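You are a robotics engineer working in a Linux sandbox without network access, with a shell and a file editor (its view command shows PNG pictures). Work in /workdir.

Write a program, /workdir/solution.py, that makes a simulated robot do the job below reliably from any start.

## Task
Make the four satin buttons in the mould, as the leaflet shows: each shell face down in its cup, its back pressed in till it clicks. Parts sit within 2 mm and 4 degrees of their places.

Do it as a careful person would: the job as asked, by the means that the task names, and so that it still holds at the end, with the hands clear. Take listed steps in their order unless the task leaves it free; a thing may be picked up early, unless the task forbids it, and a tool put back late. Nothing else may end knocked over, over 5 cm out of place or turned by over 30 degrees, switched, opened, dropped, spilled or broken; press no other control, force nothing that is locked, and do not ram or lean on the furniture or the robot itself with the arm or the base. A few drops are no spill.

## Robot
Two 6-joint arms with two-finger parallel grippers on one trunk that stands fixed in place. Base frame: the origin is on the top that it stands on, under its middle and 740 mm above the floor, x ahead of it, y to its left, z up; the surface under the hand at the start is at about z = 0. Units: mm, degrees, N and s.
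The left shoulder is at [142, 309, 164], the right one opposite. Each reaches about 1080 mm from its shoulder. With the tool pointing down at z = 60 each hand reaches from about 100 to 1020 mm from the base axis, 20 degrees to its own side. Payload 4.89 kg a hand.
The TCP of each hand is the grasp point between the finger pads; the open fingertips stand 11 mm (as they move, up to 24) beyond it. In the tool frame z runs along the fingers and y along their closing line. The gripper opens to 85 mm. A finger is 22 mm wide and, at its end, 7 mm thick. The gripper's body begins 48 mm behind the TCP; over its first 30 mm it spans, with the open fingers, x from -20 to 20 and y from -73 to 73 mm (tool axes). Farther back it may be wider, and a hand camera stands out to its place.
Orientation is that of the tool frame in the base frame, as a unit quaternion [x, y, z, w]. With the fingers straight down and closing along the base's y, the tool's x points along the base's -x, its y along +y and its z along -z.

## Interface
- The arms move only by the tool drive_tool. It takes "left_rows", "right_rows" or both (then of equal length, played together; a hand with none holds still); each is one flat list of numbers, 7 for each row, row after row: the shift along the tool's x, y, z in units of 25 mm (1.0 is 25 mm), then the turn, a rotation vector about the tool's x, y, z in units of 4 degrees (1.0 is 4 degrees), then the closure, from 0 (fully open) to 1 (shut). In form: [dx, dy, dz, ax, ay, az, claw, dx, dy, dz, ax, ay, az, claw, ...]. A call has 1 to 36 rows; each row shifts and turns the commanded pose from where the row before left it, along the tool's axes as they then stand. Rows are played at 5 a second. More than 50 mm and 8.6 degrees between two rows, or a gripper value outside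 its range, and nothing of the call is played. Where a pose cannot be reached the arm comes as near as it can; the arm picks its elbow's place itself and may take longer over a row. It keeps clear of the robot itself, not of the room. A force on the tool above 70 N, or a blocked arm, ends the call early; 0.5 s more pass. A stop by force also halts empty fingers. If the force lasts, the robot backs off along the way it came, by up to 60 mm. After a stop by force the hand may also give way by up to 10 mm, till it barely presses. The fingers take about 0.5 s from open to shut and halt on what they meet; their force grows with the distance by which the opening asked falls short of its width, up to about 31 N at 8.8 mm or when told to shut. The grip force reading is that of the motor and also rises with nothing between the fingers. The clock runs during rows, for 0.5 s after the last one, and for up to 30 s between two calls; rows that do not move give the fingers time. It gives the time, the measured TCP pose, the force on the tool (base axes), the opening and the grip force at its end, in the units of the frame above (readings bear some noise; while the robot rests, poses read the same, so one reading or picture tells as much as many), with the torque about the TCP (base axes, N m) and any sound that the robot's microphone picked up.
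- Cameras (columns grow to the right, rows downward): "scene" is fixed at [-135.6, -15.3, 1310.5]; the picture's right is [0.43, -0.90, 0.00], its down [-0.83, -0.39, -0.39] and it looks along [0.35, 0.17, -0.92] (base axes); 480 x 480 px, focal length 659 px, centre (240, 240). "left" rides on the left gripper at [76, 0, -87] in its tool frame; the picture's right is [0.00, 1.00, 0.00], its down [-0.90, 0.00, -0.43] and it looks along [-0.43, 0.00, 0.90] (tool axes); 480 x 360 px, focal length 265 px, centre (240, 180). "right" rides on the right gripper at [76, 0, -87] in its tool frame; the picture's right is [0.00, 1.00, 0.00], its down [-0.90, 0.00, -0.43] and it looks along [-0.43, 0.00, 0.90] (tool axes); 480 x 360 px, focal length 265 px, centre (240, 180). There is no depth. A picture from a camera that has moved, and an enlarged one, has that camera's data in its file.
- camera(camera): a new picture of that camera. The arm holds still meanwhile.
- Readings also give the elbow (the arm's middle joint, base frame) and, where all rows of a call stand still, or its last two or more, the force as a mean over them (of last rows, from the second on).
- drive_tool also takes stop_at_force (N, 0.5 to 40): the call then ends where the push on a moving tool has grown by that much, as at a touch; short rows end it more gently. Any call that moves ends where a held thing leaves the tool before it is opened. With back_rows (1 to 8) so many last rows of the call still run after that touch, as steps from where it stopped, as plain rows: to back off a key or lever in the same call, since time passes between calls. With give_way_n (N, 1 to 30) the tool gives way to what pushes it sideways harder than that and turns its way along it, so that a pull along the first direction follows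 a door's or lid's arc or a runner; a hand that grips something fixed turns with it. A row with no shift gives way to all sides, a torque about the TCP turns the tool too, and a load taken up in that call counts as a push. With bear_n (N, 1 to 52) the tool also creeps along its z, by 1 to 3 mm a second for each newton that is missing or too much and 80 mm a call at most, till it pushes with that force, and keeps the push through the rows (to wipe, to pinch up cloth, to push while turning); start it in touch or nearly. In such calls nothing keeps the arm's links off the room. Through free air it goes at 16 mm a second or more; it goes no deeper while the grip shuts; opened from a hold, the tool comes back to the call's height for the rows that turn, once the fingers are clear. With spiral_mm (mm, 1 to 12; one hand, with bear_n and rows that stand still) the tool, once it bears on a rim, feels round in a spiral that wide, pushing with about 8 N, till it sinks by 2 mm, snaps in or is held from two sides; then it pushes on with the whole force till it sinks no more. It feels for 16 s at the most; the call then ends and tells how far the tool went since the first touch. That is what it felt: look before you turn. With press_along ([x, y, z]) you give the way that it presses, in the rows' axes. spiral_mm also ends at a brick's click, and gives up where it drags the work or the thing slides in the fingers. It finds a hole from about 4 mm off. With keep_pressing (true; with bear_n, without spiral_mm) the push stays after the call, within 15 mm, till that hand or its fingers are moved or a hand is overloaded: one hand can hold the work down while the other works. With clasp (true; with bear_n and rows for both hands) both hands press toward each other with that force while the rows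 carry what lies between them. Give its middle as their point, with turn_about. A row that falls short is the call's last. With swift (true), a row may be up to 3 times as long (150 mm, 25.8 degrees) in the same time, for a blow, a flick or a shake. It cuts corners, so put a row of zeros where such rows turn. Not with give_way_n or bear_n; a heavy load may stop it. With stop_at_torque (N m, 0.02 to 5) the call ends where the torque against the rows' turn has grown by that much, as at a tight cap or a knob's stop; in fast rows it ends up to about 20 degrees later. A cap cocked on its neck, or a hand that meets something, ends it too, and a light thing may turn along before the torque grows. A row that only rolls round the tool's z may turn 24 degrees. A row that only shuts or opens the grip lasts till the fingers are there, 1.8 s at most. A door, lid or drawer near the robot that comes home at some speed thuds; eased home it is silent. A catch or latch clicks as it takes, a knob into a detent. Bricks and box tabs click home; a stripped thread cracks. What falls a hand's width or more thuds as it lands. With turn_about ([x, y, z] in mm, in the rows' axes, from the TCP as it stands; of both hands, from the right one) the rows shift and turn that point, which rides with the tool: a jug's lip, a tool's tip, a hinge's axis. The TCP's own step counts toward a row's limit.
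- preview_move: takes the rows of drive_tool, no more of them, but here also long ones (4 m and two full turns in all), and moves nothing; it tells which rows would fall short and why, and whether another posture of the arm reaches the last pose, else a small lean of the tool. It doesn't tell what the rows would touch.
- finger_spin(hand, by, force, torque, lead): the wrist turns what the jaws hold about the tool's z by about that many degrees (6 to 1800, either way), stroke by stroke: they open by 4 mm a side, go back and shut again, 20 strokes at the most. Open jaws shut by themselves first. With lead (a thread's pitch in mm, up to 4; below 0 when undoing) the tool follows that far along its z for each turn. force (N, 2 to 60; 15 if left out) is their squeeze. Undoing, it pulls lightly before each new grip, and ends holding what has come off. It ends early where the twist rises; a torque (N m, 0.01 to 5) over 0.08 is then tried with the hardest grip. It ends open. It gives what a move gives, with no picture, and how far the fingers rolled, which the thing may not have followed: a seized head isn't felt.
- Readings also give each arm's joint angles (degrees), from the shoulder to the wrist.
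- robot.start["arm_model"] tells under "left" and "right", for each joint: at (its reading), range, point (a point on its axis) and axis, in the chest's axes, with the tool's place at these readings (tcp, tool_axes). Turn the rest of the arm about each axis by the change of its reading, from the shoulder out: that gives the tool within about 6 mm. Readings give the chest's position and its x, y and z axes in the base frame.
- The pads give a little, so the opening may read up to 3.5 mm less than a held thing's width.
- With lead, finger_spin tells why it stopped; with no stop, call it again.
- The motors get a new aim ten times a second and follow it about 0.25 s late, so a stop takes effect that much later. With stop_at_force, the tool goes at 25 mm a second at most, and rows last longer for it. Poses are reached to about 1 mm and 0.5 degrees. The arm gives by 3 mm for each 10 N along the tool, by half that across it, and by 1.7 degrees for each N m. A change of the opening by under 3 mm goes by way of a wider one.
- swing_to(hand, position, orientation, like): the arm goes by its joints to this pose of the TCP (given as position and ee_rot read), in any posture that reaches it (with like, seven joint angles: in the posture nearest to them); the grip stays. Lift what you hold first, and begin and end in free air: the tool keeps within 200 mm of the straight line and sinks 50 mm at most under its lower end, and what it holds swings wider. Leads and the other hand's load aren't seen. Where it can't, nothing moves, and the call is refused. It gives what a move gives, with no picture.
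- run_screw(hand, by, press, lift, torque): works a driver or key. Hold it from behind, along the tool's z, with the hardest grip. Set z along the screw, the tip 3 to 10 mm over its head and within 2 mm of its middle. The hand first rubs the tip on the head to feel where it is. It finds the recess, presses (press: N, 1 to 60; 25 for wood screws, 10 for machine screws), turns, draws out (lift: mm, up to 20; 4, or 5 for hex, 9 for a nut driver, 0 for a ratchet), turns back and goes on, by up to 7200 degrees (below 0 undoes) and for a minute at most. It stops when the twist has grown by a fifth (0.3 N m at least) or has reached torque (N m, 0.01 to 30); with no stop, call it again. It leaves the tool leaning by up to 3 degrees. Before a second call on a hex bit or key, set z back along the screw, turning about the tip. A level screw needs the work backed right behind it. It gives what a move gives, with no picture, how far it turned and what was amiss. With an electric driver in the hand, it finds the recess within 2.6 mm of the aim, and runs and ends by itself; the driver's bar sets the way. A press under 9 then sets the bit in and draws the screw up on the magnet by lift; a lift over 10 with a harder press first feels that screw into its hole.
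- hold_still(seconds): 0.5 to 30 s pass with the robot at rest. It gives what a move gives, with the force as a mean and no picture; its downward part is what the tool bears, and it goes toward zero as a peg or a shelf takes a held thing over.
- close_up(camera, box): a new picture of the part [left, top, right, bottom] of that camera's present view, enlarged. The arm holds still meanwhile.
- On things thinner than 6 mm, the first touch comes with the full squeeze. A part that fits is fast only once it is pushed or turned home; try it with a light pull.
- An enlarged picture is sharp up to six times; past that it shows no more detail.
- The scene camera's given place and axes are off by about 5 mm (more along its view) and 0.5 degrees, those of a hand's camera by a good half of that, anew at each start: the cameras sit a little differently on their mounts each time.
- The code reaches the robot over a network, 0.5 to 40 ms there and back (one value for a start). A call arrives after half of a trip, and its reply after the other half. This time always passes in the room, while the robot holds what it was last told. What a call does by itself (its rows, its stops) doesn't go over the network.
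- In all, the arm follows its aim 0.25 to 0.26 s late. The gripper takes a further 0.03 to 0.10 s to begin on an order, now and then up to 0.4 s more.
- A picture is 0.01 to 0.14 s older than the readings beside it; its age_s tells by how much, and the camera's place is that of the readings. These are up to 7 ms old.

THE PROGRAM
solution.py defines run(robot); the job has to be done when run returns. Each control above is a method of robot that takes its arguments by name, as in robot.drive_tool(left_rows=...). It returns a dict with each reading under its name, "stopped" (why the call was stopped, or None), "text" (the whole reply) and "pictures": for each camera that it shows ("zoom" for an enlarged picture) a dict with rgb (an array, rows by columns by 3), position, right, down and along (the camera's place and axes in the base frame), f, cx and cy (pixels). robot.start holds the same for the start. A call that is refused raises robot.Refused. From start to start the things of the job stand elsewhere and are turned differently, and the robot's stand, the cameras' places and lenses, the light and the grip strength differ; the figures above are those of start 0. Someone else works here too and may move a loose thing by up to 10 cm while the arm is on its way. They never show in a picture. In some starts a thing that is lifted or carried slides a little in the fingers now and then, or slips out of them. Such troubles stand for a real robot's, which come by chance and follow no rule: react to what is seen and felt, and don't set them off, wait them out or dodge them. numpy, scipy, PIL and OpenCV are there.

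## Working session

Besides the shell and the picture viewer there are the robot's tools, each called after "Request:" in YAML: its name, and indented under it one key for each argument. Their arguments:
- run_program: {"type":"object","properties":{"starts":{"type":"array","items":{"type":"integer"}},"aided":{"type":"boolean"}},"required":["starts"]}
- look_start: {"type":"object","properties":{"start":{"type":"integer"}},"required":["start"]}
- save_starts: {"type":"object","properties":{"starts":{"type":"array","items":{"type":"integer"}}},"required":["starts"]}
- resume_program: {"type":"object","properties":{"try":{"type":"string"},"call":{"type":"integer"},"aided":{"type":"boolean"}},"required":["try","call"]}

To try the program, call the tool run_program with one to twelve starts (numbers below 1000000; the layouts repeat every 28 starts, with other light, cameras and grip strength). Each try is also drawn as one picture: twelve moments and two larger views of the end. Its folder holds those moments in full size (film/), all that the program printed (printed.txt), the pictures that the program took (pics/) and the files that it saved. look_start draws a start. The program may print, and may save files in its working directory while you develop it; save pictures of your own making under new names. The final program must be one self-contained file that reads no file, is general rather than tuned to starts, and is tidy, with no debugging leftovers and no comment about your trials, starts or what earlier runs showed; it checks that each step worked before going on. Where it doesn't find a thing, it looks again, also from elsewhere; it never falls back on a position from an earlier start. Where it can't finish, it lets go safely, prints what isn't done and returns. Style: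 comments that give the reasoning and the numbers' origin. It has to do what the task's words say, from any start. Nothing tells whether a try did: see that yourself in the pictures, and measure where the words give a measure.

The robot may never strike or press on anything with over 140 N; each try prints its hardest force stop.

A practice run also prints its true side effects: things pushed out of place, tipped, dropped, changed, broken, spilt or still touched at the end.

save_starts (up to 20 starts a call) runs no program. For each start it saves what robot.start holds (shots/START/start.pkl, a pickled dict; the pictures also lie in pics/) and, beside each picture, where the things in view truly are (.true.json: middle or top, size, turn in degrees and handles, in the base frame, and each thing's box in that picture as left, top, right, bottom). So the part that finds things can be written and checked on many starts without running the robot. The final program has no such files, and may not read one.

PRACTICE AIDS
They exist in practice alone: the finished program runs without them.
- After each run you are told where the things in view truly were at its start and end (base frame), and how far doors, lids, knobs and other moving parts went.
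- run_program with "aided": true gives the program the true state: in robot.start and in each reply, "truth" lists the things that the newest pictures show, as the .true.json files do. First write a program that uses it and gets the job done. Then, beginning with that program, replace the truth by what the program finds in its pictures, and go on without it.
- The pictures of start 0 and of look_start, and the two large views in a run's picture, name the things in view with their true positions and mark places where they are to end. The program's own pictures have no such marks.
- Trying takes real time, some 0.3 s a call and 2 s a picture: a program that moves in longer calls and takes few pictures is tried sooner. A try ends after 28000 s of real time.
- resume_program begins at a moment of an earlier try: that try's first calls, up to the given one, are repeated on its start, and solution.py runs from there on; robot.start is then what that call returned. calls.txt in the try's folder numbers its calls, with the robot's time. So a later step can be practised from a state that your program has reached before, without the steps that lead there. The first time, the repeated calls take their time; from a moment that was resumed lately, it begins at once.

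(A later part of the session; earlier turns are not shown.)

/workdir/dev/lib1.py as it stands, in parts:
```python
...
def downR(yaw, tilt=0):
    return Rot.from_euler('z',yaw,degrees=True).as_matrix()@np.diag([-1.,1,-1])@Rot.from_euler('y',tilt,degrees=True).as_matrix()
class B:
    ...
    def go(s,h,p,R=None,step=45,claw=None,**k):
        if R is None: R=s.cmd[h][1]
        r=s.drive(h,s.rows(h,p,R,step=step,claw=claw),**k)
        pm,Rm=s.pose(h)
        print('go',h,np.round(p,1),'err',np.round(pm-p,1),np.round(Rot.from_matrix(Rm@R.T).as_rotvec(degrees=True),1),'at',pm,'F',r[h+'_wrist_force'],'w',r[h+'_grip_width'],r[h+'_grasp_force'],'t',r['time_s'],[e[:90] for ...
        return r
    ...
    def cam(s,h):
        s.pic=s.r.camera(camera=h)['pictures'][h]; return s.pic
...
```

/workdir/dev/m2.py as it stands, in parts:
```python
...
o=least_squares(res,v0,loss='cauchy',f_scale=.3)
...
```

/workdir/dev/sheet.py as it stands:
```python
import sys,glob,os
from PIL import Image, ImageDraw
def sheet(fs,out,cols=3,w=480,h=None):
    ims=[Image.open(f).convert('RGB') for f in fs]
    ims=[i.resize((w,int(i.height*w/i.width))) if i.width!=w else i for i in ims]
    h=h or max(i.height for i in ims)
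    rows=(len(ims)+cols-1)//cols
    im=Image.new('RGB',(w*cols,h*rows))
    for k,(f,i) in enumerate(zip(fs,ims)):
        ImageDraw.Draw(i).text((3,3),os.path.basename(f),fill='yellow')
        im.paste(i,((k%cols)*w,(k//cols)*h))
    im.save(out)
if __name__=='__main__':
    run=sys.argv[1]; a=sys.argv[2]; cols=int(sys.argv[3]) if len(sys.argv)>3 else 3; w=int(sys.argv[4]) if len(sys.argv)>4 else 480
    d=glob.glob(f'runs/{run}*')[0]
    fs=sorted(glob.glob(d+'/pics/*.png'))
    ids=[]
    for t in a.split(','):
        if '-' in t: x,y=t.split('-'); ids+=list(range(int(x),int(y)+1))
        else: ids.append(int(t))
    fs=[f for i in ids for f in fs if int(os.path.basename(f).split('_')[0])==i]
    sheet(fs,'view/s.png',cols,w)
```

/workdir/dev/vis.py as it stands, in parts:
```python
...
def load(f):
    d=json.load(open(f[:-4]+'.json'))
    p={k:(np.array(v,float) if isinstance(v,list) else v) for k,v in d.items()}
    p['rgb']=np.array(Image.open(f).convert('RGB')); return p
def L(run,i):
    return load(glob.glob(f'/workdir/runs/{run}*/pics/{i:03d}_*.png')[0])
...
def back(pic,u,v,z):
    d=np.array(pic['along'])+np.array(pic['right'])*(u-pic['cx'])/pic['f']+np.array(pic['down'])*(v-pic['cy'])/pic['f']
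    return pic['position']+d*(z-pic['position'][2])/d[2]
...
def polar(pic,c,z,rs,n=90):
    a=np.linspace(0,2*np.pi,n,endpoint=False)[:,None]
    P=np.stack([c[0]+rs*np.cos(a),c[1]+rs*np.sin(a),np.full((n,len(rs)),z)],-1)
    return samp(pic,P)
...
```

Request:
run_program:
  starts: [6]
  aided: true

```text
start 6: the program ran to its end; ended at 134 s after 176 calls; force stops 0; side effects: none; picture: runs/009_start6/film.png
truly, at the start (base frame, mm): large satin button shell middle [222.0, 195.0, 6.0], turned -69.0 degrees; large satin button shell middle [199.0, 67.0, 6.0], turned 59.0 degrees; small satin button shell middle [238.0, 302.0, 6.0], turned 84.0 degrees; small satin button shell middle [380.0, 214.0, 6.0], turned 164.0 degrees; large button back middle [242.0, -62.0, 7.0], turned -44.0 degrees; large button back middle [348.0, 268.0, 7.0], turned -101.0 degrees; small button back middle [103.0, -31.0, 7.0], turned -93.0 degrees; small button back middle [347.0, -103.0, 7.0], turned -142.0 degrees; leaflet middle [534.0, 30.0, 133.0], turned -84.0 degrees; white ostrich plume middle [378.0, 622.0, 6.0], turned 177.0 degrees; black ostrich plume middle [448.0, 622.0, 6.0], turned -178.0 degrees; black ostrich plume middle [526.0, 622.0, 6.0], turned 179.0 degrees; gold cuff button middle [595.0, 585.0, 6.0], turned 90.0 degrees
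truly, at the end (base frame, mm): large satin button shell middle [222.0, 195.0, 6.0], turned -69.0 degrees; large satin button shell middle [310.0, 96.0, 24.0], turned 60.0 degrees; small satin button shell middle [238.0, 302.0, 6.0], turned 84.0 degrees; small satin button shell middle [310.0, 38.0, 24.0], turned 166.0 degrees; large button back middle [310.0, 96.0, 32.0], turned -45.0 degrees; large button back middle [348.0, 268.0, 7.0], turned -101.0 degrees; small button back middle [103.0, -31.0, 7.0], turned -93.0 degrees; small button back middle [310.0, 38.0, 32.0], turned -140.0 degrees; leaflet middle [534.0, 30.0, 133.0], turned -84.0 degrees; white ostrich plume middle [378.0, 622.0, 6.0], turned 177.0 degrees; black ostrich plume middle [448.0, 622.0, 6.0], turned -178.0 degrees; black ostrich plume middle [526.0, 622.0, 6.0], turned 179.0 degrees; gold cuff button middle [595.0, 585.0, 6.0], turned 90.0 degrees; flap template middle [300.0, -245.0, 11.0], turned -178.0 degrees
0.1] at [311.3  38.3  54.1] F [-0.9, 0.0, -0.7] w 12.0 19.3 t 120.2 ['heard: snap', 'stopped in row 7 (right hand): the force on the tool changed by as much as was asked; the ']
go right [310.5  38.3  52.9] err [-0.  -0.1  0.5] [ 0.   0.1 -0.1] at [310.5  38.2  53.4] F [-0.3, -0.3, 0.3] w 12.0 19.7 t 121.0 []
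go right [310.5  38.3  51.7] err [-0.  -0.1  1.7] [ 0.   0.1 -0.1] at [310.5  38.2  53.4] F [0.7, -0.5, 2.0] w 12.0 19.7 t 121.7 []
go right [310.5  38.3  50.5] err [ 0.1 -0.   2.8] [ 0.   0.1 -0.1] at [310.6  38.3  53.3] F [-0.3, -1.3, 4.2] w 12.0 20.2 t 122.4 []
go right [310.5  38.3  49.3] err [0.2 0.2 3.9] [ 0.1  0.1 -0.1] at [310.7  38.5  53.2] F [-1.4, -2.1, 10.0] w 12.0 19.9 t 123.1 []
go right [310.5  38.3  48.1] err [0.5 0.3 5. ] [0.1 0.1 0. ] at [311.   38.6  53.1] F [-2.2, -3.1, 13.2] w 12.0 19.5 t 123.8 []
go right [310.5  38.3  46.9] err [ 0.6 -0.   6.3] [0.2 0.1 0. ] at [311.1  38.3  53.2] F [-2.0, -0.8, 15.9] w 12.0 20.0 t 124.5 []
go right [310.5  38.3  45.7] err [0.7 0.1 7.5] [ 0.   0.1 -0.1] at [311.2  38.4  53.2] F [-2.2, -3.5, 17.8] w 12.0 19.9 t 125.2 []
go right [310.5  38.3  44.5] err [0.6 0.1 8.7] [-0.  -0.1 -0.1] at [311.1  38.4  53.2] F [-0.4, -4.2, 20.1] w 12.0 19.9 t 126.0 []
go right [310.5  38.3  43.3] err [0.6 0.1 9.8] [-0.  -0.1 -0.1] at [311.1  38.4  53.1] F [-2.8, -5.2, 25.2] w 12.0 19.8 t 126.7 []
go right [310.5  38.3  42.1] err [ 0.6  0.1 11. ] [-0.  -0.1 -0.1] at [311.1  38.4  53.1] F [-2.7, -5.5, 28.4] w 12.0 19.4 t 127.4 []
go right [310.5  38.3  40.9] err [ 0.6  0.1 12.1] [-0.  -0.1 -0.1] at [311.1  38.4  53. ] F [-2.1, -6.6, 30.2] w 12.0 19.5 t 128.1 []
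go right [310.5  38.3  39.7] err [ 0.6  0.1 13.3] [ 0.  -0.  -0.1] at [311.1  38.4  53. ] F [-2.7, -6.9, 32.5] w 12.0 19.2 t 128.8 []
go right [310.5  38.3  38.5] err [ 0.8  0.2 14.5] [0.  0.1 0. ] at [311.3  38.5  53. ] F [-6.0, -7.9, 35.7] w 12.0 19.5 t 129.5 []
go right [310.5  38.3  37.3] err [ 0.7  0.2 15.6] [ 0.  -0.  -0.1] at [311.2  38.5  52.9] F [-3.6, -8.3, 39.2] w 12.0 20.4 t 130.2 []
go right [311.2  38.5  53.4] err [ 0.1 -0.2  0.4] [ 0.   0.1 -0.1] at [311.3  38.3  53.8] F [0.2, -1.5, -0.5] w 11.8 19.9 t 131.0 []
grip 0.7069767441860465 [311.2, 38.3, 54.7] F [0.0, 0.3, 1.0] w 24.2 0.1 t 131.9 []
go right [310.5  38.3  88.8] err [-0.2  0.5  1.9] [ 0.1  0.  -0.1] at [310.3  38.8  90.7] F [0.0, -0.1, 0.7] w 24.6 0.0 t 132.6 []
go right [300  80 150] err [-2.  -0.8 -1.9] [-0.1  0.  -0.1] at [298.   79.2 148.1] F [0.0, -0.1, -0.7] w 24.1 0.0 t 133.5 []
```

```bash
cd /workdir; cut -c1-260 runs/009*/printed.txt | grep -A1 -E "floor|rim|board|table|stopped|grip|click" | grep -v '^--' | sed 's/go right//'; python3 dev/sheet.py 009 1-400 4 400
```

```text
floor
 [310.5  96.3  20. ] err [ 0.2  0.3 21.8] [ 0.1  0.  -0. ] at [310.7  96.6  41.8] F [-1.0, 0.1, 0.5] w 0.1 16.3 t 11.1 ['stopped in row 8 (right hand): the force on the tool changed by as much as was asked; the ']
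 [310.5  96.3  60. ] err [0.4 1.1 0.7] [ 0.2 -0.1 -0. ] at [310.9  97.4  60.7] F [0.1, -0.7, -0.1] w 0.1 16.2 t 11.8 []
rim
 [332.5  96.3  20. ] err [-0.9 -0.8 28. ] [ 0.1  0.  -0. ] at [331.6  95.5  48. ] F [-0.3, -0.1, 0.2] w 0.1 16.3 t 15.5 ['stopped in row 5 (right hand): the force on the tool changed by as much as was asked; the ']
 [332.5  96.3  60. ] err [-1.2 -1.6  0. ] [ 0.1 -0.1 -0. ] at [331.3  94.7  60. ] F [0.8, 0.4, 0.7] w 0.1 16.7 t 16.2 []
board
 [334.5 128.   20. ] err [-1.2 -1.1 19.9] [ 0.1  0.  -0. ] at [333.3 126.9  39.9] F [-0.2, 1.1, 0.4] w 0.1 16.6 t 23.6 ['stopped in row 9 (right hand): the force on the tool changed by as much as was asked; the ']
 [334.5 128.   60. ] err [-0.5 -2.1  0.1] [ 0.1 -0.1 -0. ] at [334.  125.9  60.1] F [-0.8, 0.4, -0.6] w 0.1 16.5 t 24.3 []
floor small
 [310.5  38.3  20. ] err [-0.8 -0.2 22.1] [ 0.1  0.  -0. ] at [309.7  38.1  42.1] F [-0.1, 0.6, 0.3] w 0.1 16.7 t 28.3 ['stopped in row 9 (right hand): the force on the tool changed by as much as was asked; the ']
 [310.5  38.3  60. ] err [-0.7 -1.1 -0.1] [ 0.2 -0.1 -0. ] at [309.8  37.2  59.9] F [-0.1, 0.4, -0.1] w 0.1 15.9 t 29.1 []
table
 [250  96  20] err [-0.4  0.1  3.8] [ 0.1  0.  -0. ] at [249.6  96.1  23.8] F [0.1, -0.5, 0.4] w 0.1 16.2 t 36.1 ['stopped in row 17 (right hand): the force on the tool changed by as much as was asked; the']
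 [250  96  60] err [ 0.8 -0.2  1.2] [ 0.2 -0.1 -0. ] at [250.8  95.8  61.2] F [0.1, 0.7, 0.1] w 0.1 15.9 t 36.8 []
grip 1.0 [199.1, 67.3, 26.5] F [0.0, 0.3, 0.0] w 38.0 19.3 t 45.5 []
 [199.   67.   62.8] err [-0.6 -1.1  4. ] [ 0.1  0.  -0.1] at [198.4  65.9  66.8] F [0.5, 0.0, 0.5] w 38.0 19.2 t 46.3 []
 [310.5  96.3  39.8] err [-0.5 -0.   7.3] [ 0.1  0.  -0.1] at [310.   96.3  47.1] F [-0.7, 0.3, 1.4] w 38.0 20.1 t 53.6 ['stopped in row 7 (right hand): the force on the tool changed by as much as was asked; the ']
grip 0.4633333333333334 [309.9, 96.3, 47.0] F [-0.8, -0.7, -0.3] w 46.0 0.1 t 54.5 []
 [310.5  96.3  77.8] err [-0.4  0.1  1.1] [ 0.2  0.  -0.1] at [310.1  96.4  78.9] F [1.1, 0.2, 0.3] w 46.0 0.1 t 55.2 []
grip 1.0 [380.0, 213.9, 29.1] F [-0.4, 0.1, 2.0] w 28.8 19.3 t 63.7 []
 [380.  214.   63.7] err [-1.6  0.8 -1.5] [ 0.1  0.  -0.1] at [378.4 214.8  62.2] F [-0.1, -0.2, 0.9] w 28.8 19.7 t 64.4 []
 [310.5  38.3  40.7] err [-0.5  0.3  7.1] [ 0.1  0.  -0.1] at [310.   38.6  47.8] F [-0.3, 0.0, 0.4] w 28.8 19.5 t 71.2 ['stopped in row 6 (right hand): the force on the tool changed by as much as was asked; the ']
grip 0.5644578313253013 [310.0, 38.6, 47.8] F [0.2, -0.8, 0.7] w 36.9 0.1 t 72.3 []
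 [310.5  38.3  78.7] err [ 0.3  0.3 -1.3] [ 0.2  0.  -0.1] at [310.8  38.6  77.4] F [-0.5, 0.5, 0.3] w 36.9 0.0 t 73.0 []
grip 1.0 [242.1, -62.2, 28.8] F [0.2, -0.2, -0.2] w 11.5 20.0 t 82.2 []
 [242.  -62.   68.8] err [-1.  -0.4 -0.4] [ 0.1  0.  -0.1] at [241.  -62.4  68.4] F [-0.5, -0.3, -0.1] w 11.5 19.5 t 82.9 []
 [310.5  96.3  48.8] err [-0.6  0.3  5.4] [ 0.   0.1 -0.1] at [309.9  96.6  54.2] F [-0.1, -1.2, 0.4] w 11.5 20.0 t 89.0 ['heard: snap', 'stopped in row 7 (right hand): the force on the tool changed by as much as was asked; the ']
 [310.5  96.3  53. ] err [-0.6  0.2  0.7] [ 0.1  0.  -0.1] at [309.9  96.5  53.7] F [-0.3, -1.2, 1.7] w 11.5 19.3 t 89.7 []
grip 0.7069767441860465 [310.4, 96.5, 53.4] F [-0.1, -0.3, -0.1] w 24.8 0.0 t 101.0 []
 [310.5  96.3  88.8] err [ 0.1 -0.   0.4] [ 0.   0.1 -0.1] at [310.6  96.3  89.2] F [-0.1, -0.1, -0.5] w 24.8 0.1 t 101.8 []
grip 1.0 [347.3, -103.6, 28.7] F [-1.2, -1.2, 0.1] w 12.0 19.4 t 112.0 []
 [ 347.  -103.    68.8] err [-1.2  0.1  0.3] [ 0.   0.1 -0.1] at [ 345.8 -102.9   69.1] F [0.2, 0.2, 0.2] w 12.0 19.2 t 112.8 []
 [310.5  38.3  48.8] err [ 0.8 -0.   5.3] [ 0.   0.1 -0.1] at [311.3  38.3  54.1] F [-0.9, 0.0, -0.7] w 12.0 19.3 t 120.2 ['heard: snap', 'stopped in row 7 (right hand): the force on the tool changed by as much as was asked; the ']
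 [310.5  38.3  52.9] err [-0.  -0.1  0.5] [ 0.   0.1 -0.1] at [310.5  38.2  53.4] F [-0.3, -0.3, 0.3] w 12.0 19.7 t 121.0 []
grip 0.7069767441860465 [311.2, 38.3, 54.7] F [0.0, 0.3, 1.0] w 24.2 0.1 t 131.9 []
 [310.5  38.3  88.8] err [-0.2  0.5  1.9] [ 0.1  0.  -0.1] at [310.3  38.8  90.7] F [0.0, -0.1, 0.7] w 24.6 0.0 t 132.6 []
```

View /workdir/view/s.png

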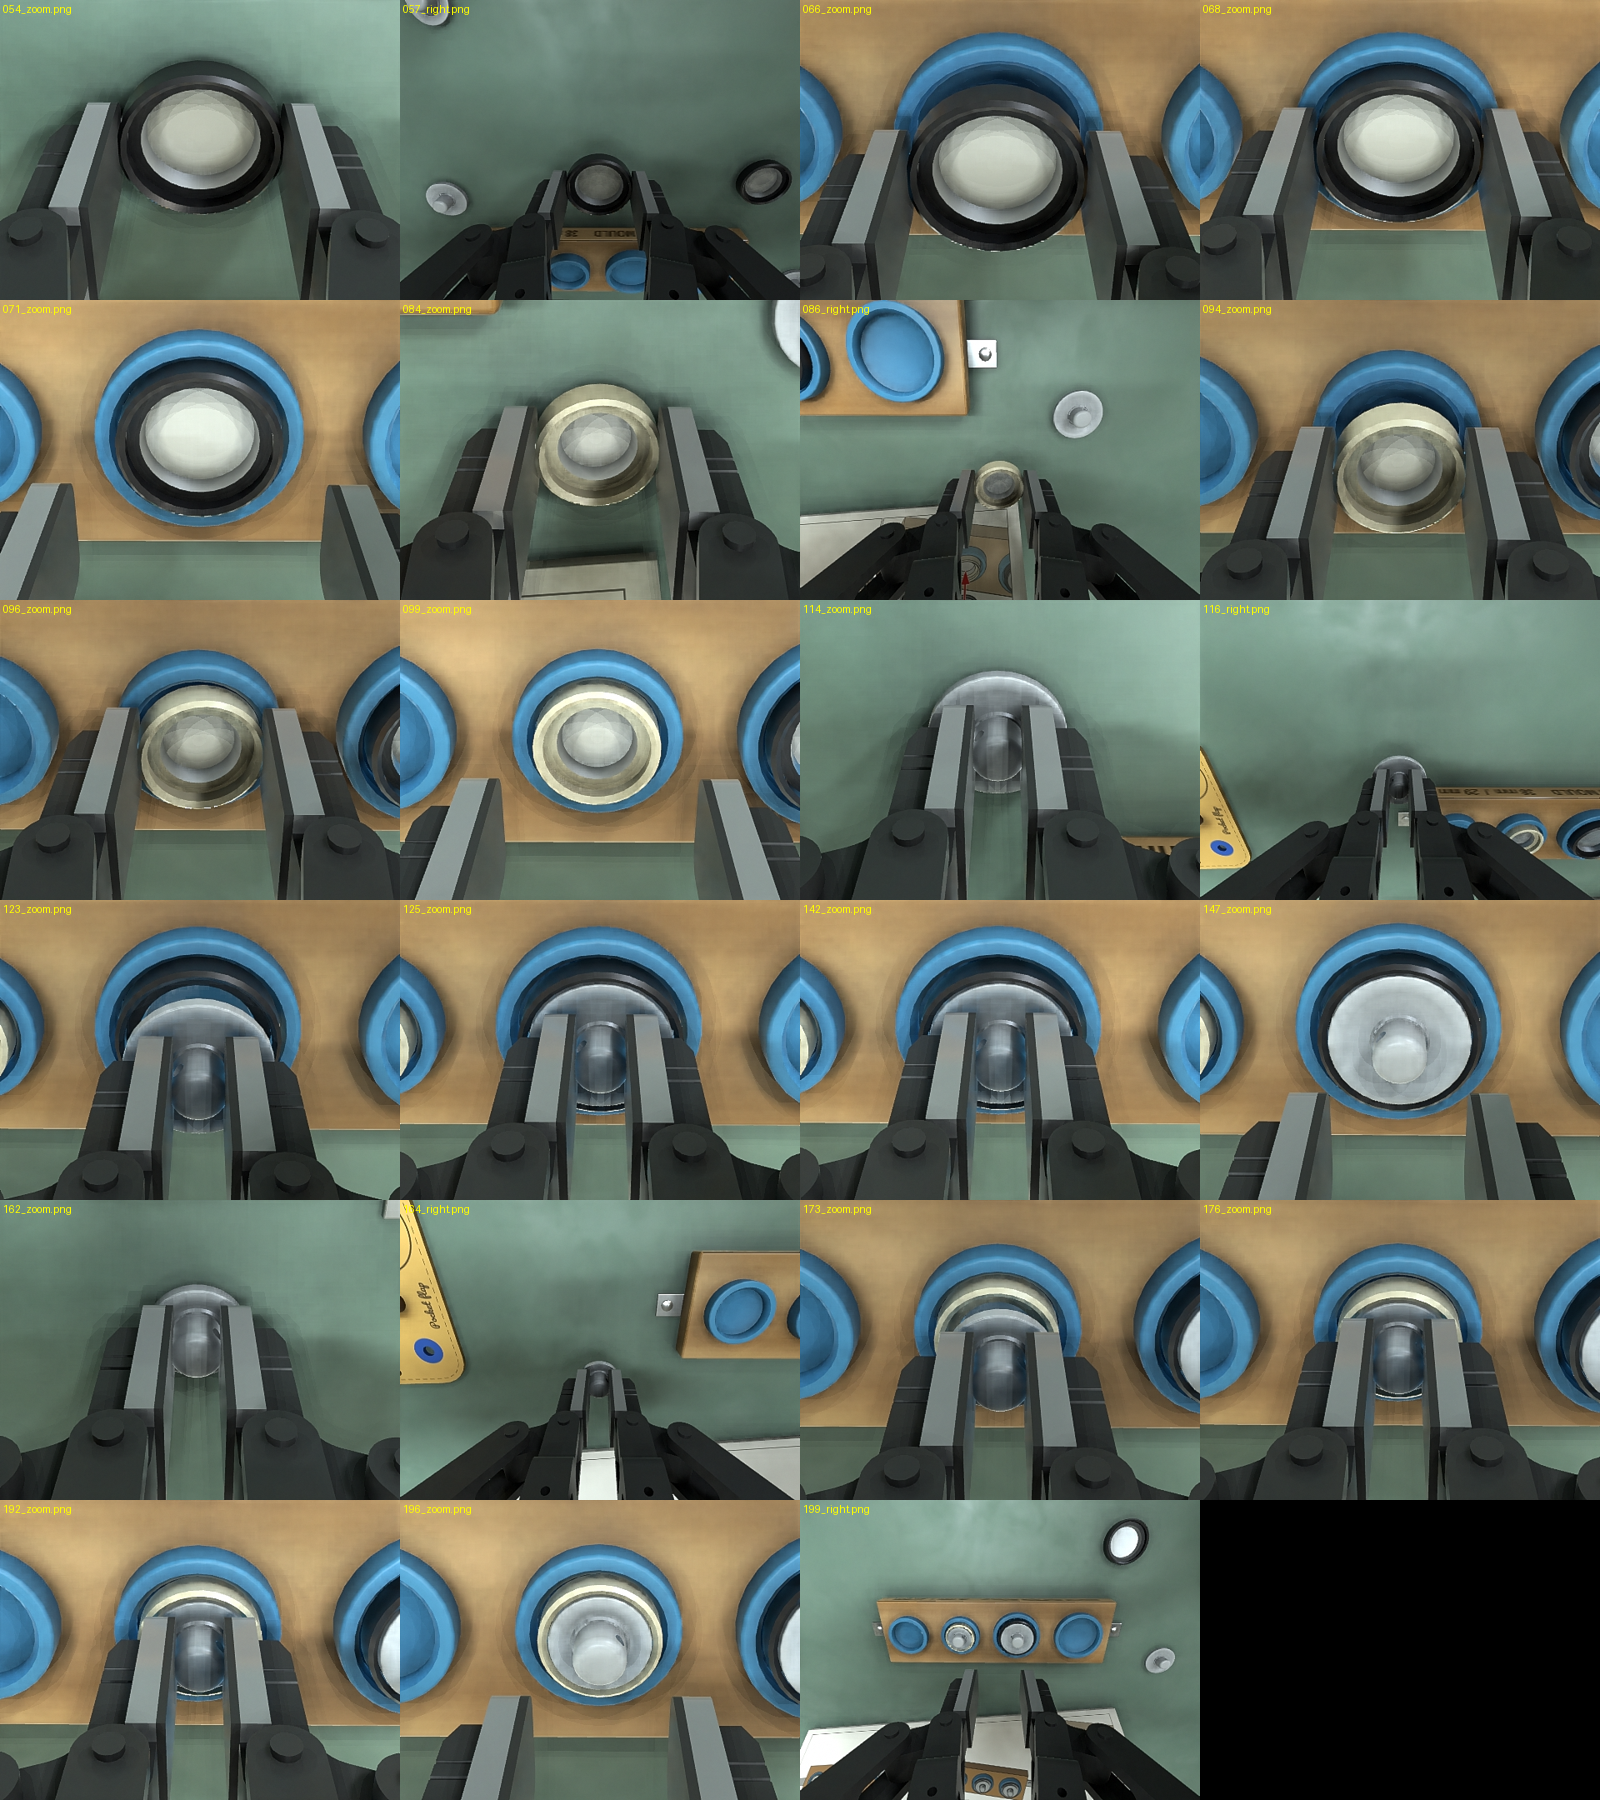

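```bash
cd /workdir; cat > dev/e6.py <<'E'
def run(robot):
    import pickle
    b=B(robot)
    for h in ('left','right'):
        b.go(h,np.r_[b.cmd[h][0][:2],400])
    p=b.cmd['left'][0]; d=p[:2]-[60,420]; a0=np.degrees(np.arctan2(d[1],d[0])); r0=np.linalg.norm(d)
    for t in np.linspace(0,1,9)[1:]:
        a=a0+(150-a0)*t; r=r0+(480-r0)*t
        b.go('left',[60+r*np.cos(np.radians(a)),420+r*np.sin(np.radians(a)),400],downR(150*t))
    print(b.last['left_joint angles'])
    robot.camera(camera='scene')
    h='right'
    b.go(h,[300,0,400]); b.go(h,[260,80,100],downR(60))
    res={}
    pts=[(40,156),(58,151),(71,211),(96,285),(83,144),(90,68),(95,-15),(86,-51),(103,-31),(163,323),(150,310),(204,459),(207,400),(60,100),(30,100),(20,220),(60,280),(70,0),(50,-80),(20,-120),(140,-250),(160,520)]
    for P in pts:
        out=[]
        for yaw in range(-90,240,30):
            p0,R0=b.cmd[h]
            rows=[]
            for q,y in [((260,80,100),(60+yaw)/2),((260,80,100),yaw),((*P,100),yaw),((*P,27),yaw)]:
                rows+=b.rows(h,q,downR(y),step=1000,astep=180,claw=0.4); b.cmd[h]=(np.array(q,float),downR(y))
            b.cmd[h]=(p0,R0)
            r=robot.preview_move(right_rows=[float(v) for r in rows for v in r])
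            res[P,yaw]=r['text']; out.append('ok' if 'every row' in r['text'] else '--')
        print(P,' '.join(out))
    for t in list(set(res.values()))[:14]: print(t)
    pickle.dump(res,open('reach.pkl','wb'))
    b.go(h,[260,80,200],downR(150)); b.cam(h)
    b.go(h,[260,80,200],downR(180,-40)); b.cam(h)
    b.go(h,[260,80,200],downR(135,-40)); b.cam(h)
    b.go(h,[260,0,400],downR(180,-60)); b.cam(h)
    b.go(h,[200,200,200],downR(225,-50)); b.cam(h)
E
cat dev/lib1.py dev/e6.py > solution.py
```

```text
(no output)
```

Request:
run_program:
  starts: [6]
  aided: true

```text
start 6: the program ran to its end; ended at 29 s after 265 calls; force stops 0; side effects: none; picture: runs/010_start6/film.png
truly, at the start (base frame, mm): large satin button shell middle [222.0, 195.0, 6.0], turned -69.0 degrees; large satin button shell middle [199.0, 67.0, 6.0], turned 59.0 degrees; small satin button shell middle [238.0, 302.0, 6.0], turned 84.0 degrees; small satin button shell middle [380.0, 214.0, 6.0], turned 164.0 degrees; large button back middle [242.0, -62.0, 7.0], turned -44.0 degrees; large button back middle [348.0, 268.0, 7.0], turned -101.0 degrees; small button back middle [103.0, -31.0, 7.0], turned -93.0 degrees; small button back middle [347.0, -103.0, 7.0], turned -142.0 degrees; leaflet middle [534.0, 30.0, 133.0], turned -84.0 degrees; white ostrich plume middle [378.0, 622.0, 6.0], turned 177.0 degrees; black ostrich plume middle [448.0, 622.0, 6.0], turned -178.0 degrees; black ostrich plume middle [526.0, 622.0, 6.0], turned 179.0 degrees; gold cuff button middle [595.0, 585.0, 6.0], turned 90.0 degrees
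truly, at the end (base frame, mm): large satin button shell middle [222.0, 195.0, 6.0], turned -69.0 degrees; large satin button shell middle [199.0, 67.0, 6.0], turned 59.0 degrees; small satin button shell middle [238.0, 302.0, 6.0], turned 84.0 degrees; small satin button shell middle [380.0, 214.0, 6.0], turned 164.0 degrees; large button back middle [242.0, -62.0, 7.0], turned -44.0 degrees; large button back middle [348.0, 268.0, 7.0], turned -101.0 degrees; small button back middle [103.0, -31.0, 7.0], turned -93.0 degrees; small button back middle [347.0, -103.0, 7.0], turned -142.0 degrees; leaflet middle [534.0, 30.0, 133.0], turned -84.0 degrees
ase axes)
right hand would fall short: row 3, 4 (row 3: the arm would meet the robot's body; short by 8.0 mm and 0.0 degrees; no clear posture reaches the last pose from here; it does with the tool turned by [0.0, -15.0, 0.0] degrees about the base axes)
right hand would fall short: row 4 (row 4: the arm would meet the robot's body; short by 42.0 mm and 0.0 degrees; no clear posture reaches the last pose from here)
right hand would fall short: row 3, 4 (row 3: the arm would meet the other arm; short by 8.0 mm and 0.0 degrees; no clear posture reaches the last pose from here)
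right hand would fall short: row 3, 4 (row 3: the arm would meet the other arm; short by 19.0 mm and 0.0 degrees; no clear posture reaches the last pose from here; it does with the tool turned by [8.0, 29.0, 0.0] degrees about the base axes)
right hand would fall short: row 3, 4 (row 3: the arm would meet the other arm; short by 6.0 mm and 0.0 degrees; no clear posture reaches the last pose from here; it does with the tool turned by [26.0, -15.0, 0.0] degrees about the base axes)
right hand would fall short: row 4 (row 4: the arm would meet the robot's body; short by 43.0 mm and 0.0 degrees; no clear posture reaches the last pose from here; it does with the tool turned by [-8.0, 13.0, 0.0] degrees about the base axes)
right hand would fall short: row 4 (row 4: the arm would meet the robot's body; short by 56.0 mm and 0.0 degrees; no clear posture reaches the last pose from here)
right hand would fall short: row 4 (row 4: the arm would meet the robot's body; short by 28.0 mm and 0.0 degrees; no clear posture reaches the last pose from here; it does with the tool turned by [-8.0, 29.0, 0.0] degrees about the base axes)
right hand would fall short: row 3, 4 (row 3: the arm would meet the other arm; short by 185.0 mm and 0.0 degrees; no clear posture reaches the last pose from here)
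go right [260  80 200] err [ 0.5  0.8 -1.9] [-0.  -0.1  0.1] at [260.5  80.8 198.1] F [-0.4, 0.6, -0.6] w 85.0 0.1 t 20.5 []
go right [260  80 200] err [-0.4  0.6  0.6] [0.4 0.1 0.2] at [259.6  80.6 200.6] F [0.0, -0.7, 0.6] w 85.0 0.1 t 22.4 []
go right [260  80 200] err [-1.4  1.3  0.5] [-0.2  0.3  0.2] at [258.6  81.3 200.5] F [0.4, 0.4, 0.3] w 85.0 0.2 t 24.2 []
go right [260   0 400] err [-0.7 -2.5 -1.7] [ 0.1 -0.3 -0.5] at [259.3  -2.5 398.3] F [-0.4, 0.3, 0.4] w 85.0 0.1 t 26.1 []
go right [200 200 200] err [ 0.8 -2.9  2.2] [-0.2  0.  -0. ] at [200.8 197.1 202.2] F [-0.3, 0.0, -0.4] w 85.0 0.1 t 28.8 []
```

```bash
cd /workdir; cut -c1-420 runs/010*/printed.txt | grep -v '^go left'; python3 dev/sheet.py 010 1-400 3
```

```text
go right [560.8 -16.3 400. ] err [ 1.7 -0.6 -0.2] [ 0.1 -0.   0. ] at [562.5 -16.9 399.8] F [0.1, 0.8, 0.0] w 85.0 0.1 t 2.3 []
[-166.1, -3.7, 0.0, 86.0, 82.3, 90.2, -16.0]
go right [300   0 400] err [ 0.9 -0.4 -0.6] [ 0.  -0.2  0. ] at [300.9  -0.4 399.4] F [-0.2, 0.0, 0.6] w 85.0 0.1 t 14.6 []
go right [260  80 100] err [-2.5  2.2 -0.2] [-0.2  0.1  0. ] at [257.5  82.2  99.8] F [0.3, 0.3, -0.2] w 85.0 0.1 t 16.7 []
(40, 156) ok ok ok ok ok ok ok ok ok ok ok
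(58, 151) ok ok ok ok ok ok ok ok ok ok ok
(71, 211) ok ok ok ok ok ok ok ok ok ok ok
(96, 285) -- -- -- -- -- -- ok ok -- -- --
(83, 144) ok ok ok ok ok ok ok ok ok ok ok
(90, 68) ok ok ok ok ok ok ok ok ok ok ok
(95, -15) -- ok ok -- ok -- -- ok ok ok ok
(86, -51) -- ok -- ok -- -- -- ok ok ok --
(103, -31) -- ok ok ok ok -- -- ok ok ok ok
(163, 323) -- -- -- -- -- -- -- ok ok -- --
(150, 310) -- -- -- -- -- -- ok ok ok -- --
(204, 459) -- -- -- -- -- -- -- -- ok ok --
(207, 400) -- -- -- -- ok -- -- -- ok ok ok
(60, 100) ok ok ok ok ok ok ok ok ok ok ok
(30, 100) -- -- -- -- -- -- -- -- -- -- --
(20, 220) ok ok ok ok ok ok ok ok ok ok ok
(60, 280) -- -- -- -- -- ok ok ok -- -- --
(70, 0) -- -- -- -- -- -- -- -- -- ok --
(50, -80) ok -- -- -- -- -- ok ok ok -- --
(20, -120) ok ok ok ok ok ok ok ok ok ok ok
(140, -250) -- -- -- -- -- -- -- -- -- -- --
(160, 520) -- -- -- -- -- -- -- -- -- -- --
right hand would fall short: row 4 (row 4: the arm would meet the robot's body; short by 34.0 mm and 0.0 degrees; no clear posture reaches the last pose from here)
right hand would fall short: row 4 (row 4: the arm would meet the other arm; short by 72.0 mm and 0.0 degrees; no clear posture reaches the last pose from here; it does with the tool turned by [0.0, 15.0, 0.0] degrees about the base axes)
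right hand would fall short: row 3, 4 (row 3: the arm would meet the other arm; short by 174.0 mm and 0.0 degrees; no clear posture reaches the last pose from here)
right hand would fall short: row 3, 4 (row 3: the arm would meet the other arm; short by 18.0 mm and 0.0 degrees; no clear posture reaches the last pose from here; it does with the tool turned by [0.0, 30.0, 0.0] degrees about the base axes)
right hand would fall short: row 4 (row 4: the arm would meet the robot's body; short by 23.0 mm and 0.0 degrees; no clear posture reaches the last pose from here; it does with the tool turned by [0.0, 30.0, 0.0] degrees about the base axes)
right hand would fall short: row 3, 4 (row 3: the arm would meet the robot's body; short by 8.0 mm and 0.0 degrees; no clear posture reaches the last pose from here; it does with the tool turned by [0.0, -15.0, 0.0] degrees about the base axes)
right hand would fall short: row 4 (row 4: the arm would meet the robot's body; short by 42.0 mm and 0.0 degrees; no clear posture reaches the last pose from here)
right hand would fall short: row 3, 4 (row 3: the arm would meet the other arm; short by 8.0 mm and 0.0 degrees; no clear posture reaches the last pose from here)
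right hand would fall short: row 3, 4 (row 3: the arm would meet the other arm; short by 19.0 mm and 0.0 degrees; no clear posture reaches the last pose from here; it does with the tool turned by [8.0, 29.0, 0.0] degrees about the base axes)
right hand would fall short: row 3, 4 (row 3: the arm would meet the other arm; short by 6.0 mm and 0.0 degrees; no clear posture reaches the last pose from here; it does with the tool turned by [26.0, -15.0, 0.0] degrees about the base axes)
right hand would fall short: row 4 (row 4: the arm would meet the robot's body; short by 43.0 mm and 0.0 degrees; no clear posture reaches the last pose from here; it does with the tool turned by [-8.0, 13.0, 0.0] degrees about the base axes)
right hand would fall short: row 4 (row 4: the arm would meet the robot's body; short by 56.0 mm and 0.0 degrees; no clear posture reaches the last pose from here)
right hand would fall short: row 4 (row 4: the arm would meet the robot's body; short by 28.0 mm and 0.0 degrees; no clear posture reaches the last pose from here; it does with the tool turned by [-8.0, 29.0, 0.0] degrees about the base axes)
right hand would fall short: row 3, 4 (row 3: the arm would meet the other arm; short by 185.0 mm and 0.0 degrees; no clear posture reaches the last pose from here)
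go right [260  80 200] err [ 0.5  0.8 -1.9] [-0.  -0.1  0.1] at [260.5  80.8 198.1] F [-0.4, 0.6, -0.6] w 85.0 0.1 t 20.5 []
go right [260  80 200] err [-0.4  0.6  0.6] [0.4 0.1 0.2] at [259.6  80.6 200.6] F [0.0, -0.7, 0.6] w 85.0 0.1 t 22.4 []
go right [260  80 200] err [-1.4  1.3  0.5] [-0.2  0.3  0.2] at [258.6  81.3 200.5] F [0.4, 0.4, 0.3] w 85.0 0.2 t 24.2 []
go right [260   0 400] err [-0.7 -2.5 -1.7] [ 0.1 -0.3 -0.5] at [259.3  -2.5 398.3] F [-0.4, 0.3, 0.4] w 85.0 0.1 t 26.1 []
go right [200 200 200] err [ 0.8 -2.9  2.2] [-0.2  0.  -0. ] at [200.8 197.1 202.2] F [-0.3, 0.0, -0.4] w 85.0 0.1 t 28.8 []
```

View /workdir/view/s.png

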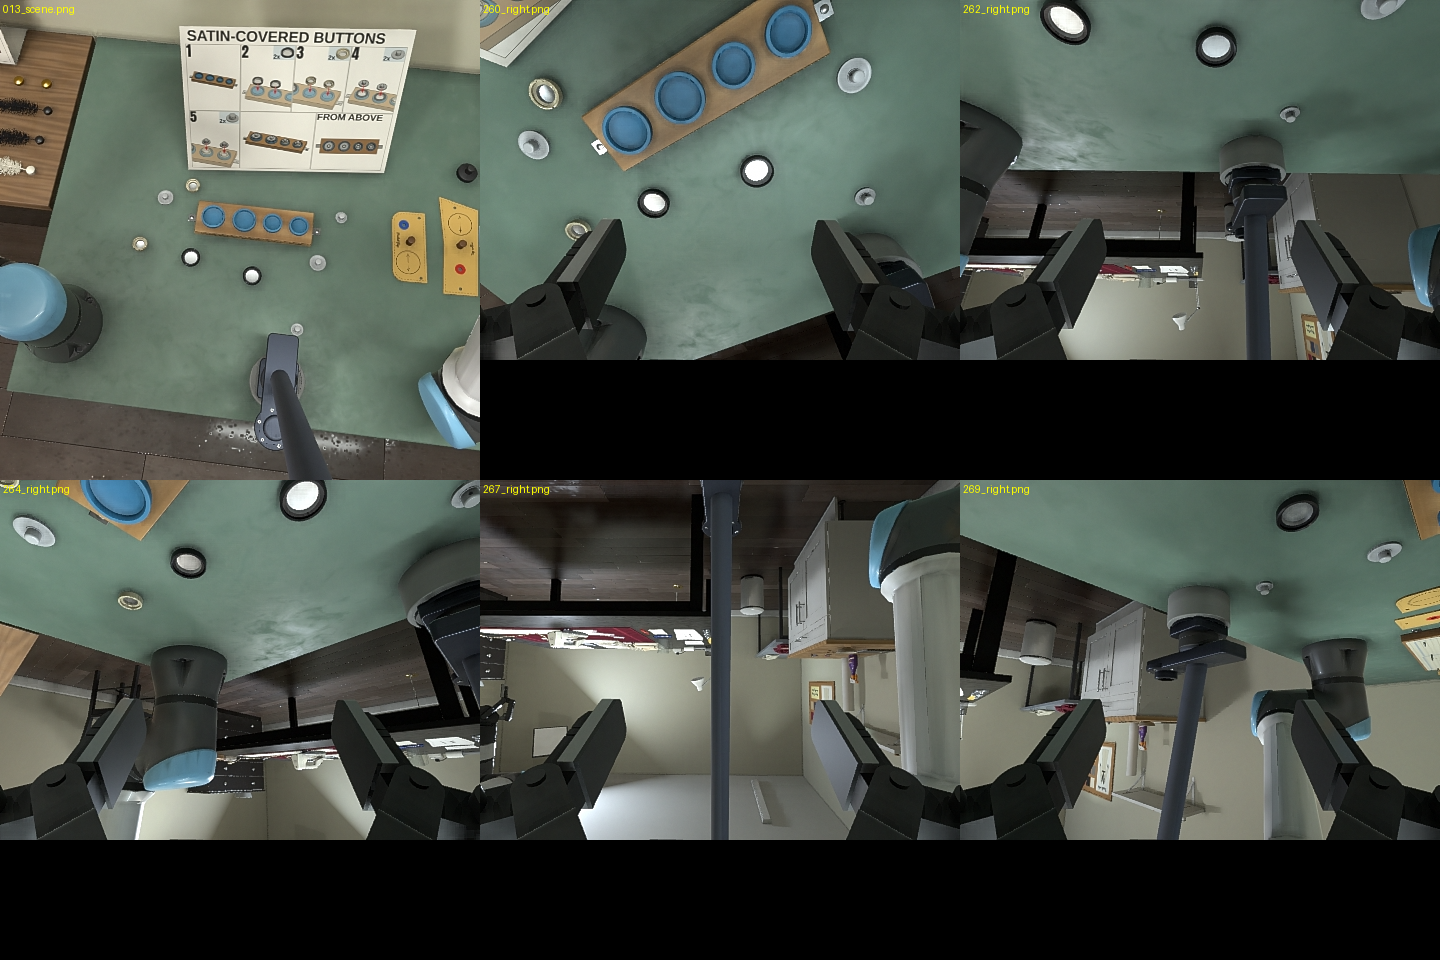

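```bash
cd /workdir; grep '^go' runs/009*/printed.txt | sed 's/go right//; s/\] \[.*\] at/] at/; s/ F .*//' | sed -n '1,22p;48,72p'; cd dev; python3 - <<'E'
from vis import *
import pickle, json
np.set_printoptions(precision=1,suppress=True)
p=L('010',13)
for uv,z in [((180,26),265),((416,29),265),((189,170),0),((385,172),0)]: print(back(p,*uv,z))
def tri(obs):
    A=np.zeros((3,3));b=np.zeros(3)
    for p,uv in obs:
        d=back(p,*uv,-500)-p['position']; 
        d=np.array(p['along'])+np.array(p['right'])*(uv[0]-p['cx'])/p['f']+np.array(p['down'])*(uv[1]-p['cy'])/p['f']; d/=np.linalg.norm(d)
        M=np.eye(3)-np.outer(d,d); A+=M; b+=M@p['position']
    return np.linalg.solve(A,b)
a=L('010',262); c=L('010',269); e=L('010',267)
print('bracket front corner',tri([(p,(298,336)),(a,(325,190)),(c,(283,162))]))
print('bracket front corner',tri([(p,(267,333)),(a,(282,188))]))
print('pole foot',tri([(p,(281,376)),(a,(298,212)),(c,(234,182))]))
for q,uv in [(c,(208,358))]:
    d=np.array(q['along'])+np.array(q['right'])*(uv[0]-q['cx'])/q['f']+np.array(q['down'])*(uv[1]-q['cy'])/q['f']
    print('pole',q['position']+d*(0-q['position'][1])/d[1])
print(back(p,249,382,50),back(p,303,386,50))
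# all layouts
for s in range(28):
    T={}
    for t in (s,s+28):
        try: th=json.load(open(f'../shots/{t}/pics/000_scene.true.json'))['things']
        except: continue
        for x in th:
            if 'shell' in x['name'] or 'back' in x['name']: T[tuple(x['centre'][:2])]=x['name']
    if len(T)!=8: print(s,len(T))
E
```

```text
 [300   0 330] err [-2.4 -1.3  6.3] at [297.6  -1.3 336.3]
 [310  96 100] err [-0.6 -0.3  2.7] at [309.4  95.7 102.7]
 [310.5  96.3  54. ] err [ 1.2  0.1 -0.2] at [311.7  96.4  53.8]
 [309.3  96.2  54.2] err [ 0.8 -0.4 -0.2] at [310.1  95.8  54. ]
 [309.5  96.5  54.2] err [ 0.7 -0.6 -0.2] at [310.2  95.9  54. ]
 [309.7  96.7  54.2] err [ 1.4 -0.7  1. ] at [311.1  96.   55.2]
 [309.4  96.9  53.5] err [ 0.2 -0.1  0.1] at [309.6  96.8  53.6]
 [309.9  96.6  53.7] err [-0.1 -0.   0.1] at [309.8  96.6  53.8]
 [310.3  96.4  53.8] err [-0.4 -0.9 -0. ] at [309.9  95.5  53.8]
 [310.5  96.3  20. ] err [ 0.2  0.3 21.8] at [310.7  96.6  41.8]
 [310.5  96.3  60. ] err [0.4 1.1 0.7] at [310.9  97.4  60.7]
 [332.5  96.3  54. ] err [0.9 1.9 0.6] at [333.4  98.2  54.6]
 [331.6  94.4  53.4] err [ 1.6  1.5 -0.2] at [333.2  95.9  53.2]
 [331.2  94.6  53.9] err [1.2 1.3 0.5] at [332.4  95.9  54.4]
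 [332.5  96.3  20. ] err [-0.9 -0.8 28. ] at [331.6  95.5  48. ]
 [332.5  96.3  60. ] err [-1.2 -1.6  0. ] at [331.3  94.7  60. ]
 [334.5 128.   54. ] err [-2.3 -0.1  1.7] at [332.2 127.9  55.7]
 [336.8 128.1  52.3] err [-1.4 -0.8  0.7] at [335.4 127.3  53. ]
 [336.3 128.5  52.9] err [-2.1 -1.1  0.3] at [334.2 127.4  53.2]
 [336.4 128.9  53.4] err [-2.1 -0.4  0.7] at [334.3 128.5  54.1]
 [336.6 128.6  53.3] err [-1.3 -1.   0.9] at [335.3 127.6  54.2]
 [336.1 128.8  53.2] err [-1.  -1.5 -0.3] at [335.1 127.3  52.9]
 [308.7  96.   53.8] err [ 1.  -0.7  2.2] at [309.7  95.3  56. ]
 [309.2  96.6  53.7] err [-0.1  0.6  0.8] at [309.1  97.2  54.5]
 [310.   96.1  54.5] err [0.9 0.5 1.3] at [310.9  96.6  55.8]
 [309.8  95.9  54.5] err [ 0.6 -0.1  0.5] at [310.4  95.8  55. ]
 [309.8  96.2  54.9] err [ 0.5 -0.3  1.1] at [310.3  95.9  56. ]
 [310.   96.5  54.8] err [ 0.3 -0.6  1.1] at [310.3  95.9  55.9]
 [310.5  96.3  39.8] err [-0.5 -0.   7.3] at [310.   96.3  47.1]
 [310.5  96.3  77.8] err [-0.4  0.1  1.1] at [310.1  96.4  78.9]
 [380 214  70] err [0.  1.4 1.1] at [380.  215.4  71.1]
 [380 214  40] err [ 0.  -2.2  0.3] at [380.  211.8  40.3]
 [380.  216.2  39.7] err [ 0.2 -1.5  0.7] at [380.2 214.7  40.4]
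 [379.9 215.8  39.5] err [-0.6 -1.1 -0.6] at [379.3 214.7  38.9]
 [380.3 215.4  40.1] err [ 0.  -0.5 -0.3] at [380.3 214.9  39.8]
 [380.1 214.8  40.2] err [ 0.1  0.1 -0.5] at [380.2 214.9  39.7]
 [380.  214.3  40.4] err [ 0.2  0.6 -0.7] at [380.2 214.9  39.7]
 [379.9 213.7  40.6] err [-0.6  1.1 -0.7] at [379.3 214.8  39.9]
 [380.  214.   28.7] err [ 0.  -0.3 -0.3] at [380.  213.7  28.4]
 [380.  214.   63.7] err [-1.6  0.8 -1.5] at [378.4 214.8  62.2]
 [310.5  38.3  63.7] err [-2.5 -0.7  1.1] at [308.   37.6  64.8]
 [313.1  39.   55.6] err [-0.9 -0.   0.6] at [312.2  39.   56.2]
 [312.1  38.6  55.9] err [-0.8 -0.   0.3] at [311.3  38.6  56.2]
 [311.6  38.4  56.2] err [-0.4  0.1  0.9] at [311.2  38.5  57.1]
 [311.2  38.3  56. ] err [-0.   0.2  1.1] at [311.2  38.5  57.1]
 [310.8  38.2  55.7] err [-0.6  0.4  0.3] at [310.2  38.6  56. ]
 [310.5  38.3  40.7] err [-0.5  0.3  7.1] at [310.   38.6  47.8]
[574.2 234.5 265. ]
[ 614.8 -177.8  265. ]
[428.  221.8   0. ]
[ 471.  -196.6   -0. ]
bracket front corner [ 78.2 -22.8  87.8]
bracket front corner [83.6 27.9 94.8]
pole foot [  6.6   0.2 100.7]
pole [-64.7   0.  354.5]
[ 1.5 46.8 50. ] [  5.5 -48.9  50. ]
14 7
17 6
18 7
24 7
25 7
```

```bash
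cd /workdir/dev; cat > m3.py <<'E'
from vis import *
from scipy.optimize import least_squares, minimize
from scipy.spatial.transform import Rotation as Rot
from scipy.ndimage import maximum_filter
np.set_printoptions(precision=2,suppress=True)
src=open('m2.py').read().split('def res(')[0]
exec(src)
def cor(p,v):
    A=np.stack([p['right'],p['down'],p['along']],1); q=dict(p)
    q['position']=p['position']+A@v[:3]; B=A@Rot.from_rotvec(v[3:6],degrees=True).as_matrix()
    q['right'],q['down'],q['along']=B.T; return q
def res(v,det=False):
    C=v[:8].reshape(4,2); r=v[8:10]; z0,z1=16,v[10]
    out=[]
    for (p,uv,_),k in zip(obs,ids):
        q=cor(p,v[11:17]); o=q['position']; A=np.stack([q['right'],q['down'],q['along']],1)
        x=(uv-[p['cx'],p['cy']])/p['f']; x=x*(1+v[18]*(x**2).sum(1,keepdims=True))
        d=np.c_[x,np.ones(len(uv))]@A.T
        a=o[:2]+d[:,:2]*((z0-o[2])/d[:,2:]); b=o[:2]+d[:,:2]*((z1-o[2])/d[:,2:])
        s=np.clip(((C[k]-a)*(b-a)).sum(1)/((b-a)**2).sum(1),0,1)[:,None]
        out.append((np.linalg.norm(a+s*(b-a)-C[k],axis=1)-r[k//2]-v[17]*np.linalg.norm(p['position']-[*C[k],z1])/p['f']))
    if det: return out
    return np.concatenate(out)
v0=np.r_[[310.5,-15.7,310.5,38.3,310.5,96.3,310.5,160.4],20,24.5,23,np.zeros(8)]
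v=least_squares(res,v0,loss='cauchy',f_scale=.2).x
print(v[:8].reshape(4,2),'r',v[8:10],'z1',v[10],'mount',v[11:17],'blur',v[17],'k1',v[18]*100,np.concatenate(res(v,True)).std())
M=v[11:17]
def G(p,c,r,z,n=120):
    q=np.log(polar(p,c,z,r+np.array([-.14,.14]),n)+15); return np.minimum(np.linalg.norm(q[:,0]-q[:,1],axis=-1),.15)
for ids_,c,seed in [((5,7,10),(199,67),[(13.8,7),(19,10)]),((15,17,20),(380,214),[(9.2,7),(14.5,10)]),((25,27,31),(242,-62),[(16.5,2.5)]),((36,38,41),(347,-103),[(12,2.5)])]:
    P=[cor(L('008',i),M) for i in ids_]
    g=np.arange(-1.5,1.5,.1)
    best=max(((sum(G(P[0],(c[0]+a,c[1]+b),r+dr,z).mean() for r,z in seed for dr in (-.2,0,.2)),a,b) for a in g for b in g))
    cc=np.array(c)+best[1:]; print('centre',cc)
    rs=np.arange(4,20,.1); zs=np.arange(-1,15,.1); S=np.zeros((len(zs),len(rs)))
    for p in P[1:]:
        for k,zz in enumerate(zs):
            q=np.log(polar(p,cc,zz,rs,120)+15); gg=np.linalg.norm(q[:,2:]-q[:,:-2],axis=-1); S[k,1:-1]+=np.minimum(gg,.15).mean(0)/2
    pk=sorted(np.argwhere((S==maximum_filter(S,9))),key=lambda k:-S[tuple(k)])[:9]
    print('    ',[(round(float(rs[b]),1),round(float(zs[a]),1),round(float(S[a,b]),3)) for a,b in pk])
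E
python3 m3.py
```

```text
[[310.6  -15.61]
 [310.58  38.4 ]
 [310.52  96.42]
 [310.44 160.52]] r [20.05 24.53] z1 22.14726670247761 mount [ 0.6   1.6   2.15 -0.11 -0.11 -0.35] blur -0.15114535828157483 k1 0.10025279795479461 0.2251589854180156
centre [199.3  68. ]
     [(16.7, 8.6, 0.121), (13.8, 5.6, 0.115), (18.0, 9.6, 0.115), (16.0, 6.4, 0.096), (16.4, 5.9, 0.096), (18.9, 8.4, 0.094), (12.9, 1.5, 0.093), (19.0, 1.6, 0.093), (18.9, 1.1, 0.091)]
centre [380.6 214.6]
     [(12.1, 8.3, 0.104), (14.9, 1.5, 0.094), (14.9, 8.5, 0.088), (9.6, 6.8, 0.087), (11.2, 6.0, 0.086), (11.5, 10.4, 0.085), (14.8, 3.0, 0.083), (13.5, 7.5, 0.083), (10.5, 9.3, 0.082)]
centre [242.9 -60.8]
     [(16.5, 2.7, 0.107), (17.2, 0.6, 0.09), (16.6, -0.8, 0.088), (6.6, 3.5, 0.084), (6.4, 1.9, 0.079), (5.8, 11.7, 0.073), (5.6, 10.9, 0.072), (5.7, 1.4, 0.065), (17.6, 1.8, 0.061)]
centre [ 347.2 -102.7]
     [(12.0, 1.8, 0.132), (12.1, -0.8, 0.097), (6.0, 2.1, 0.091), (5.7, 10.9, 0.091), (7.0, 1.4, 0.089), (6.2, 0.9, 0.072), (8.0, 3.6, 0.07), (8.4, 1.7, 0.069), (7.9, 6.0, 0.069)]
```

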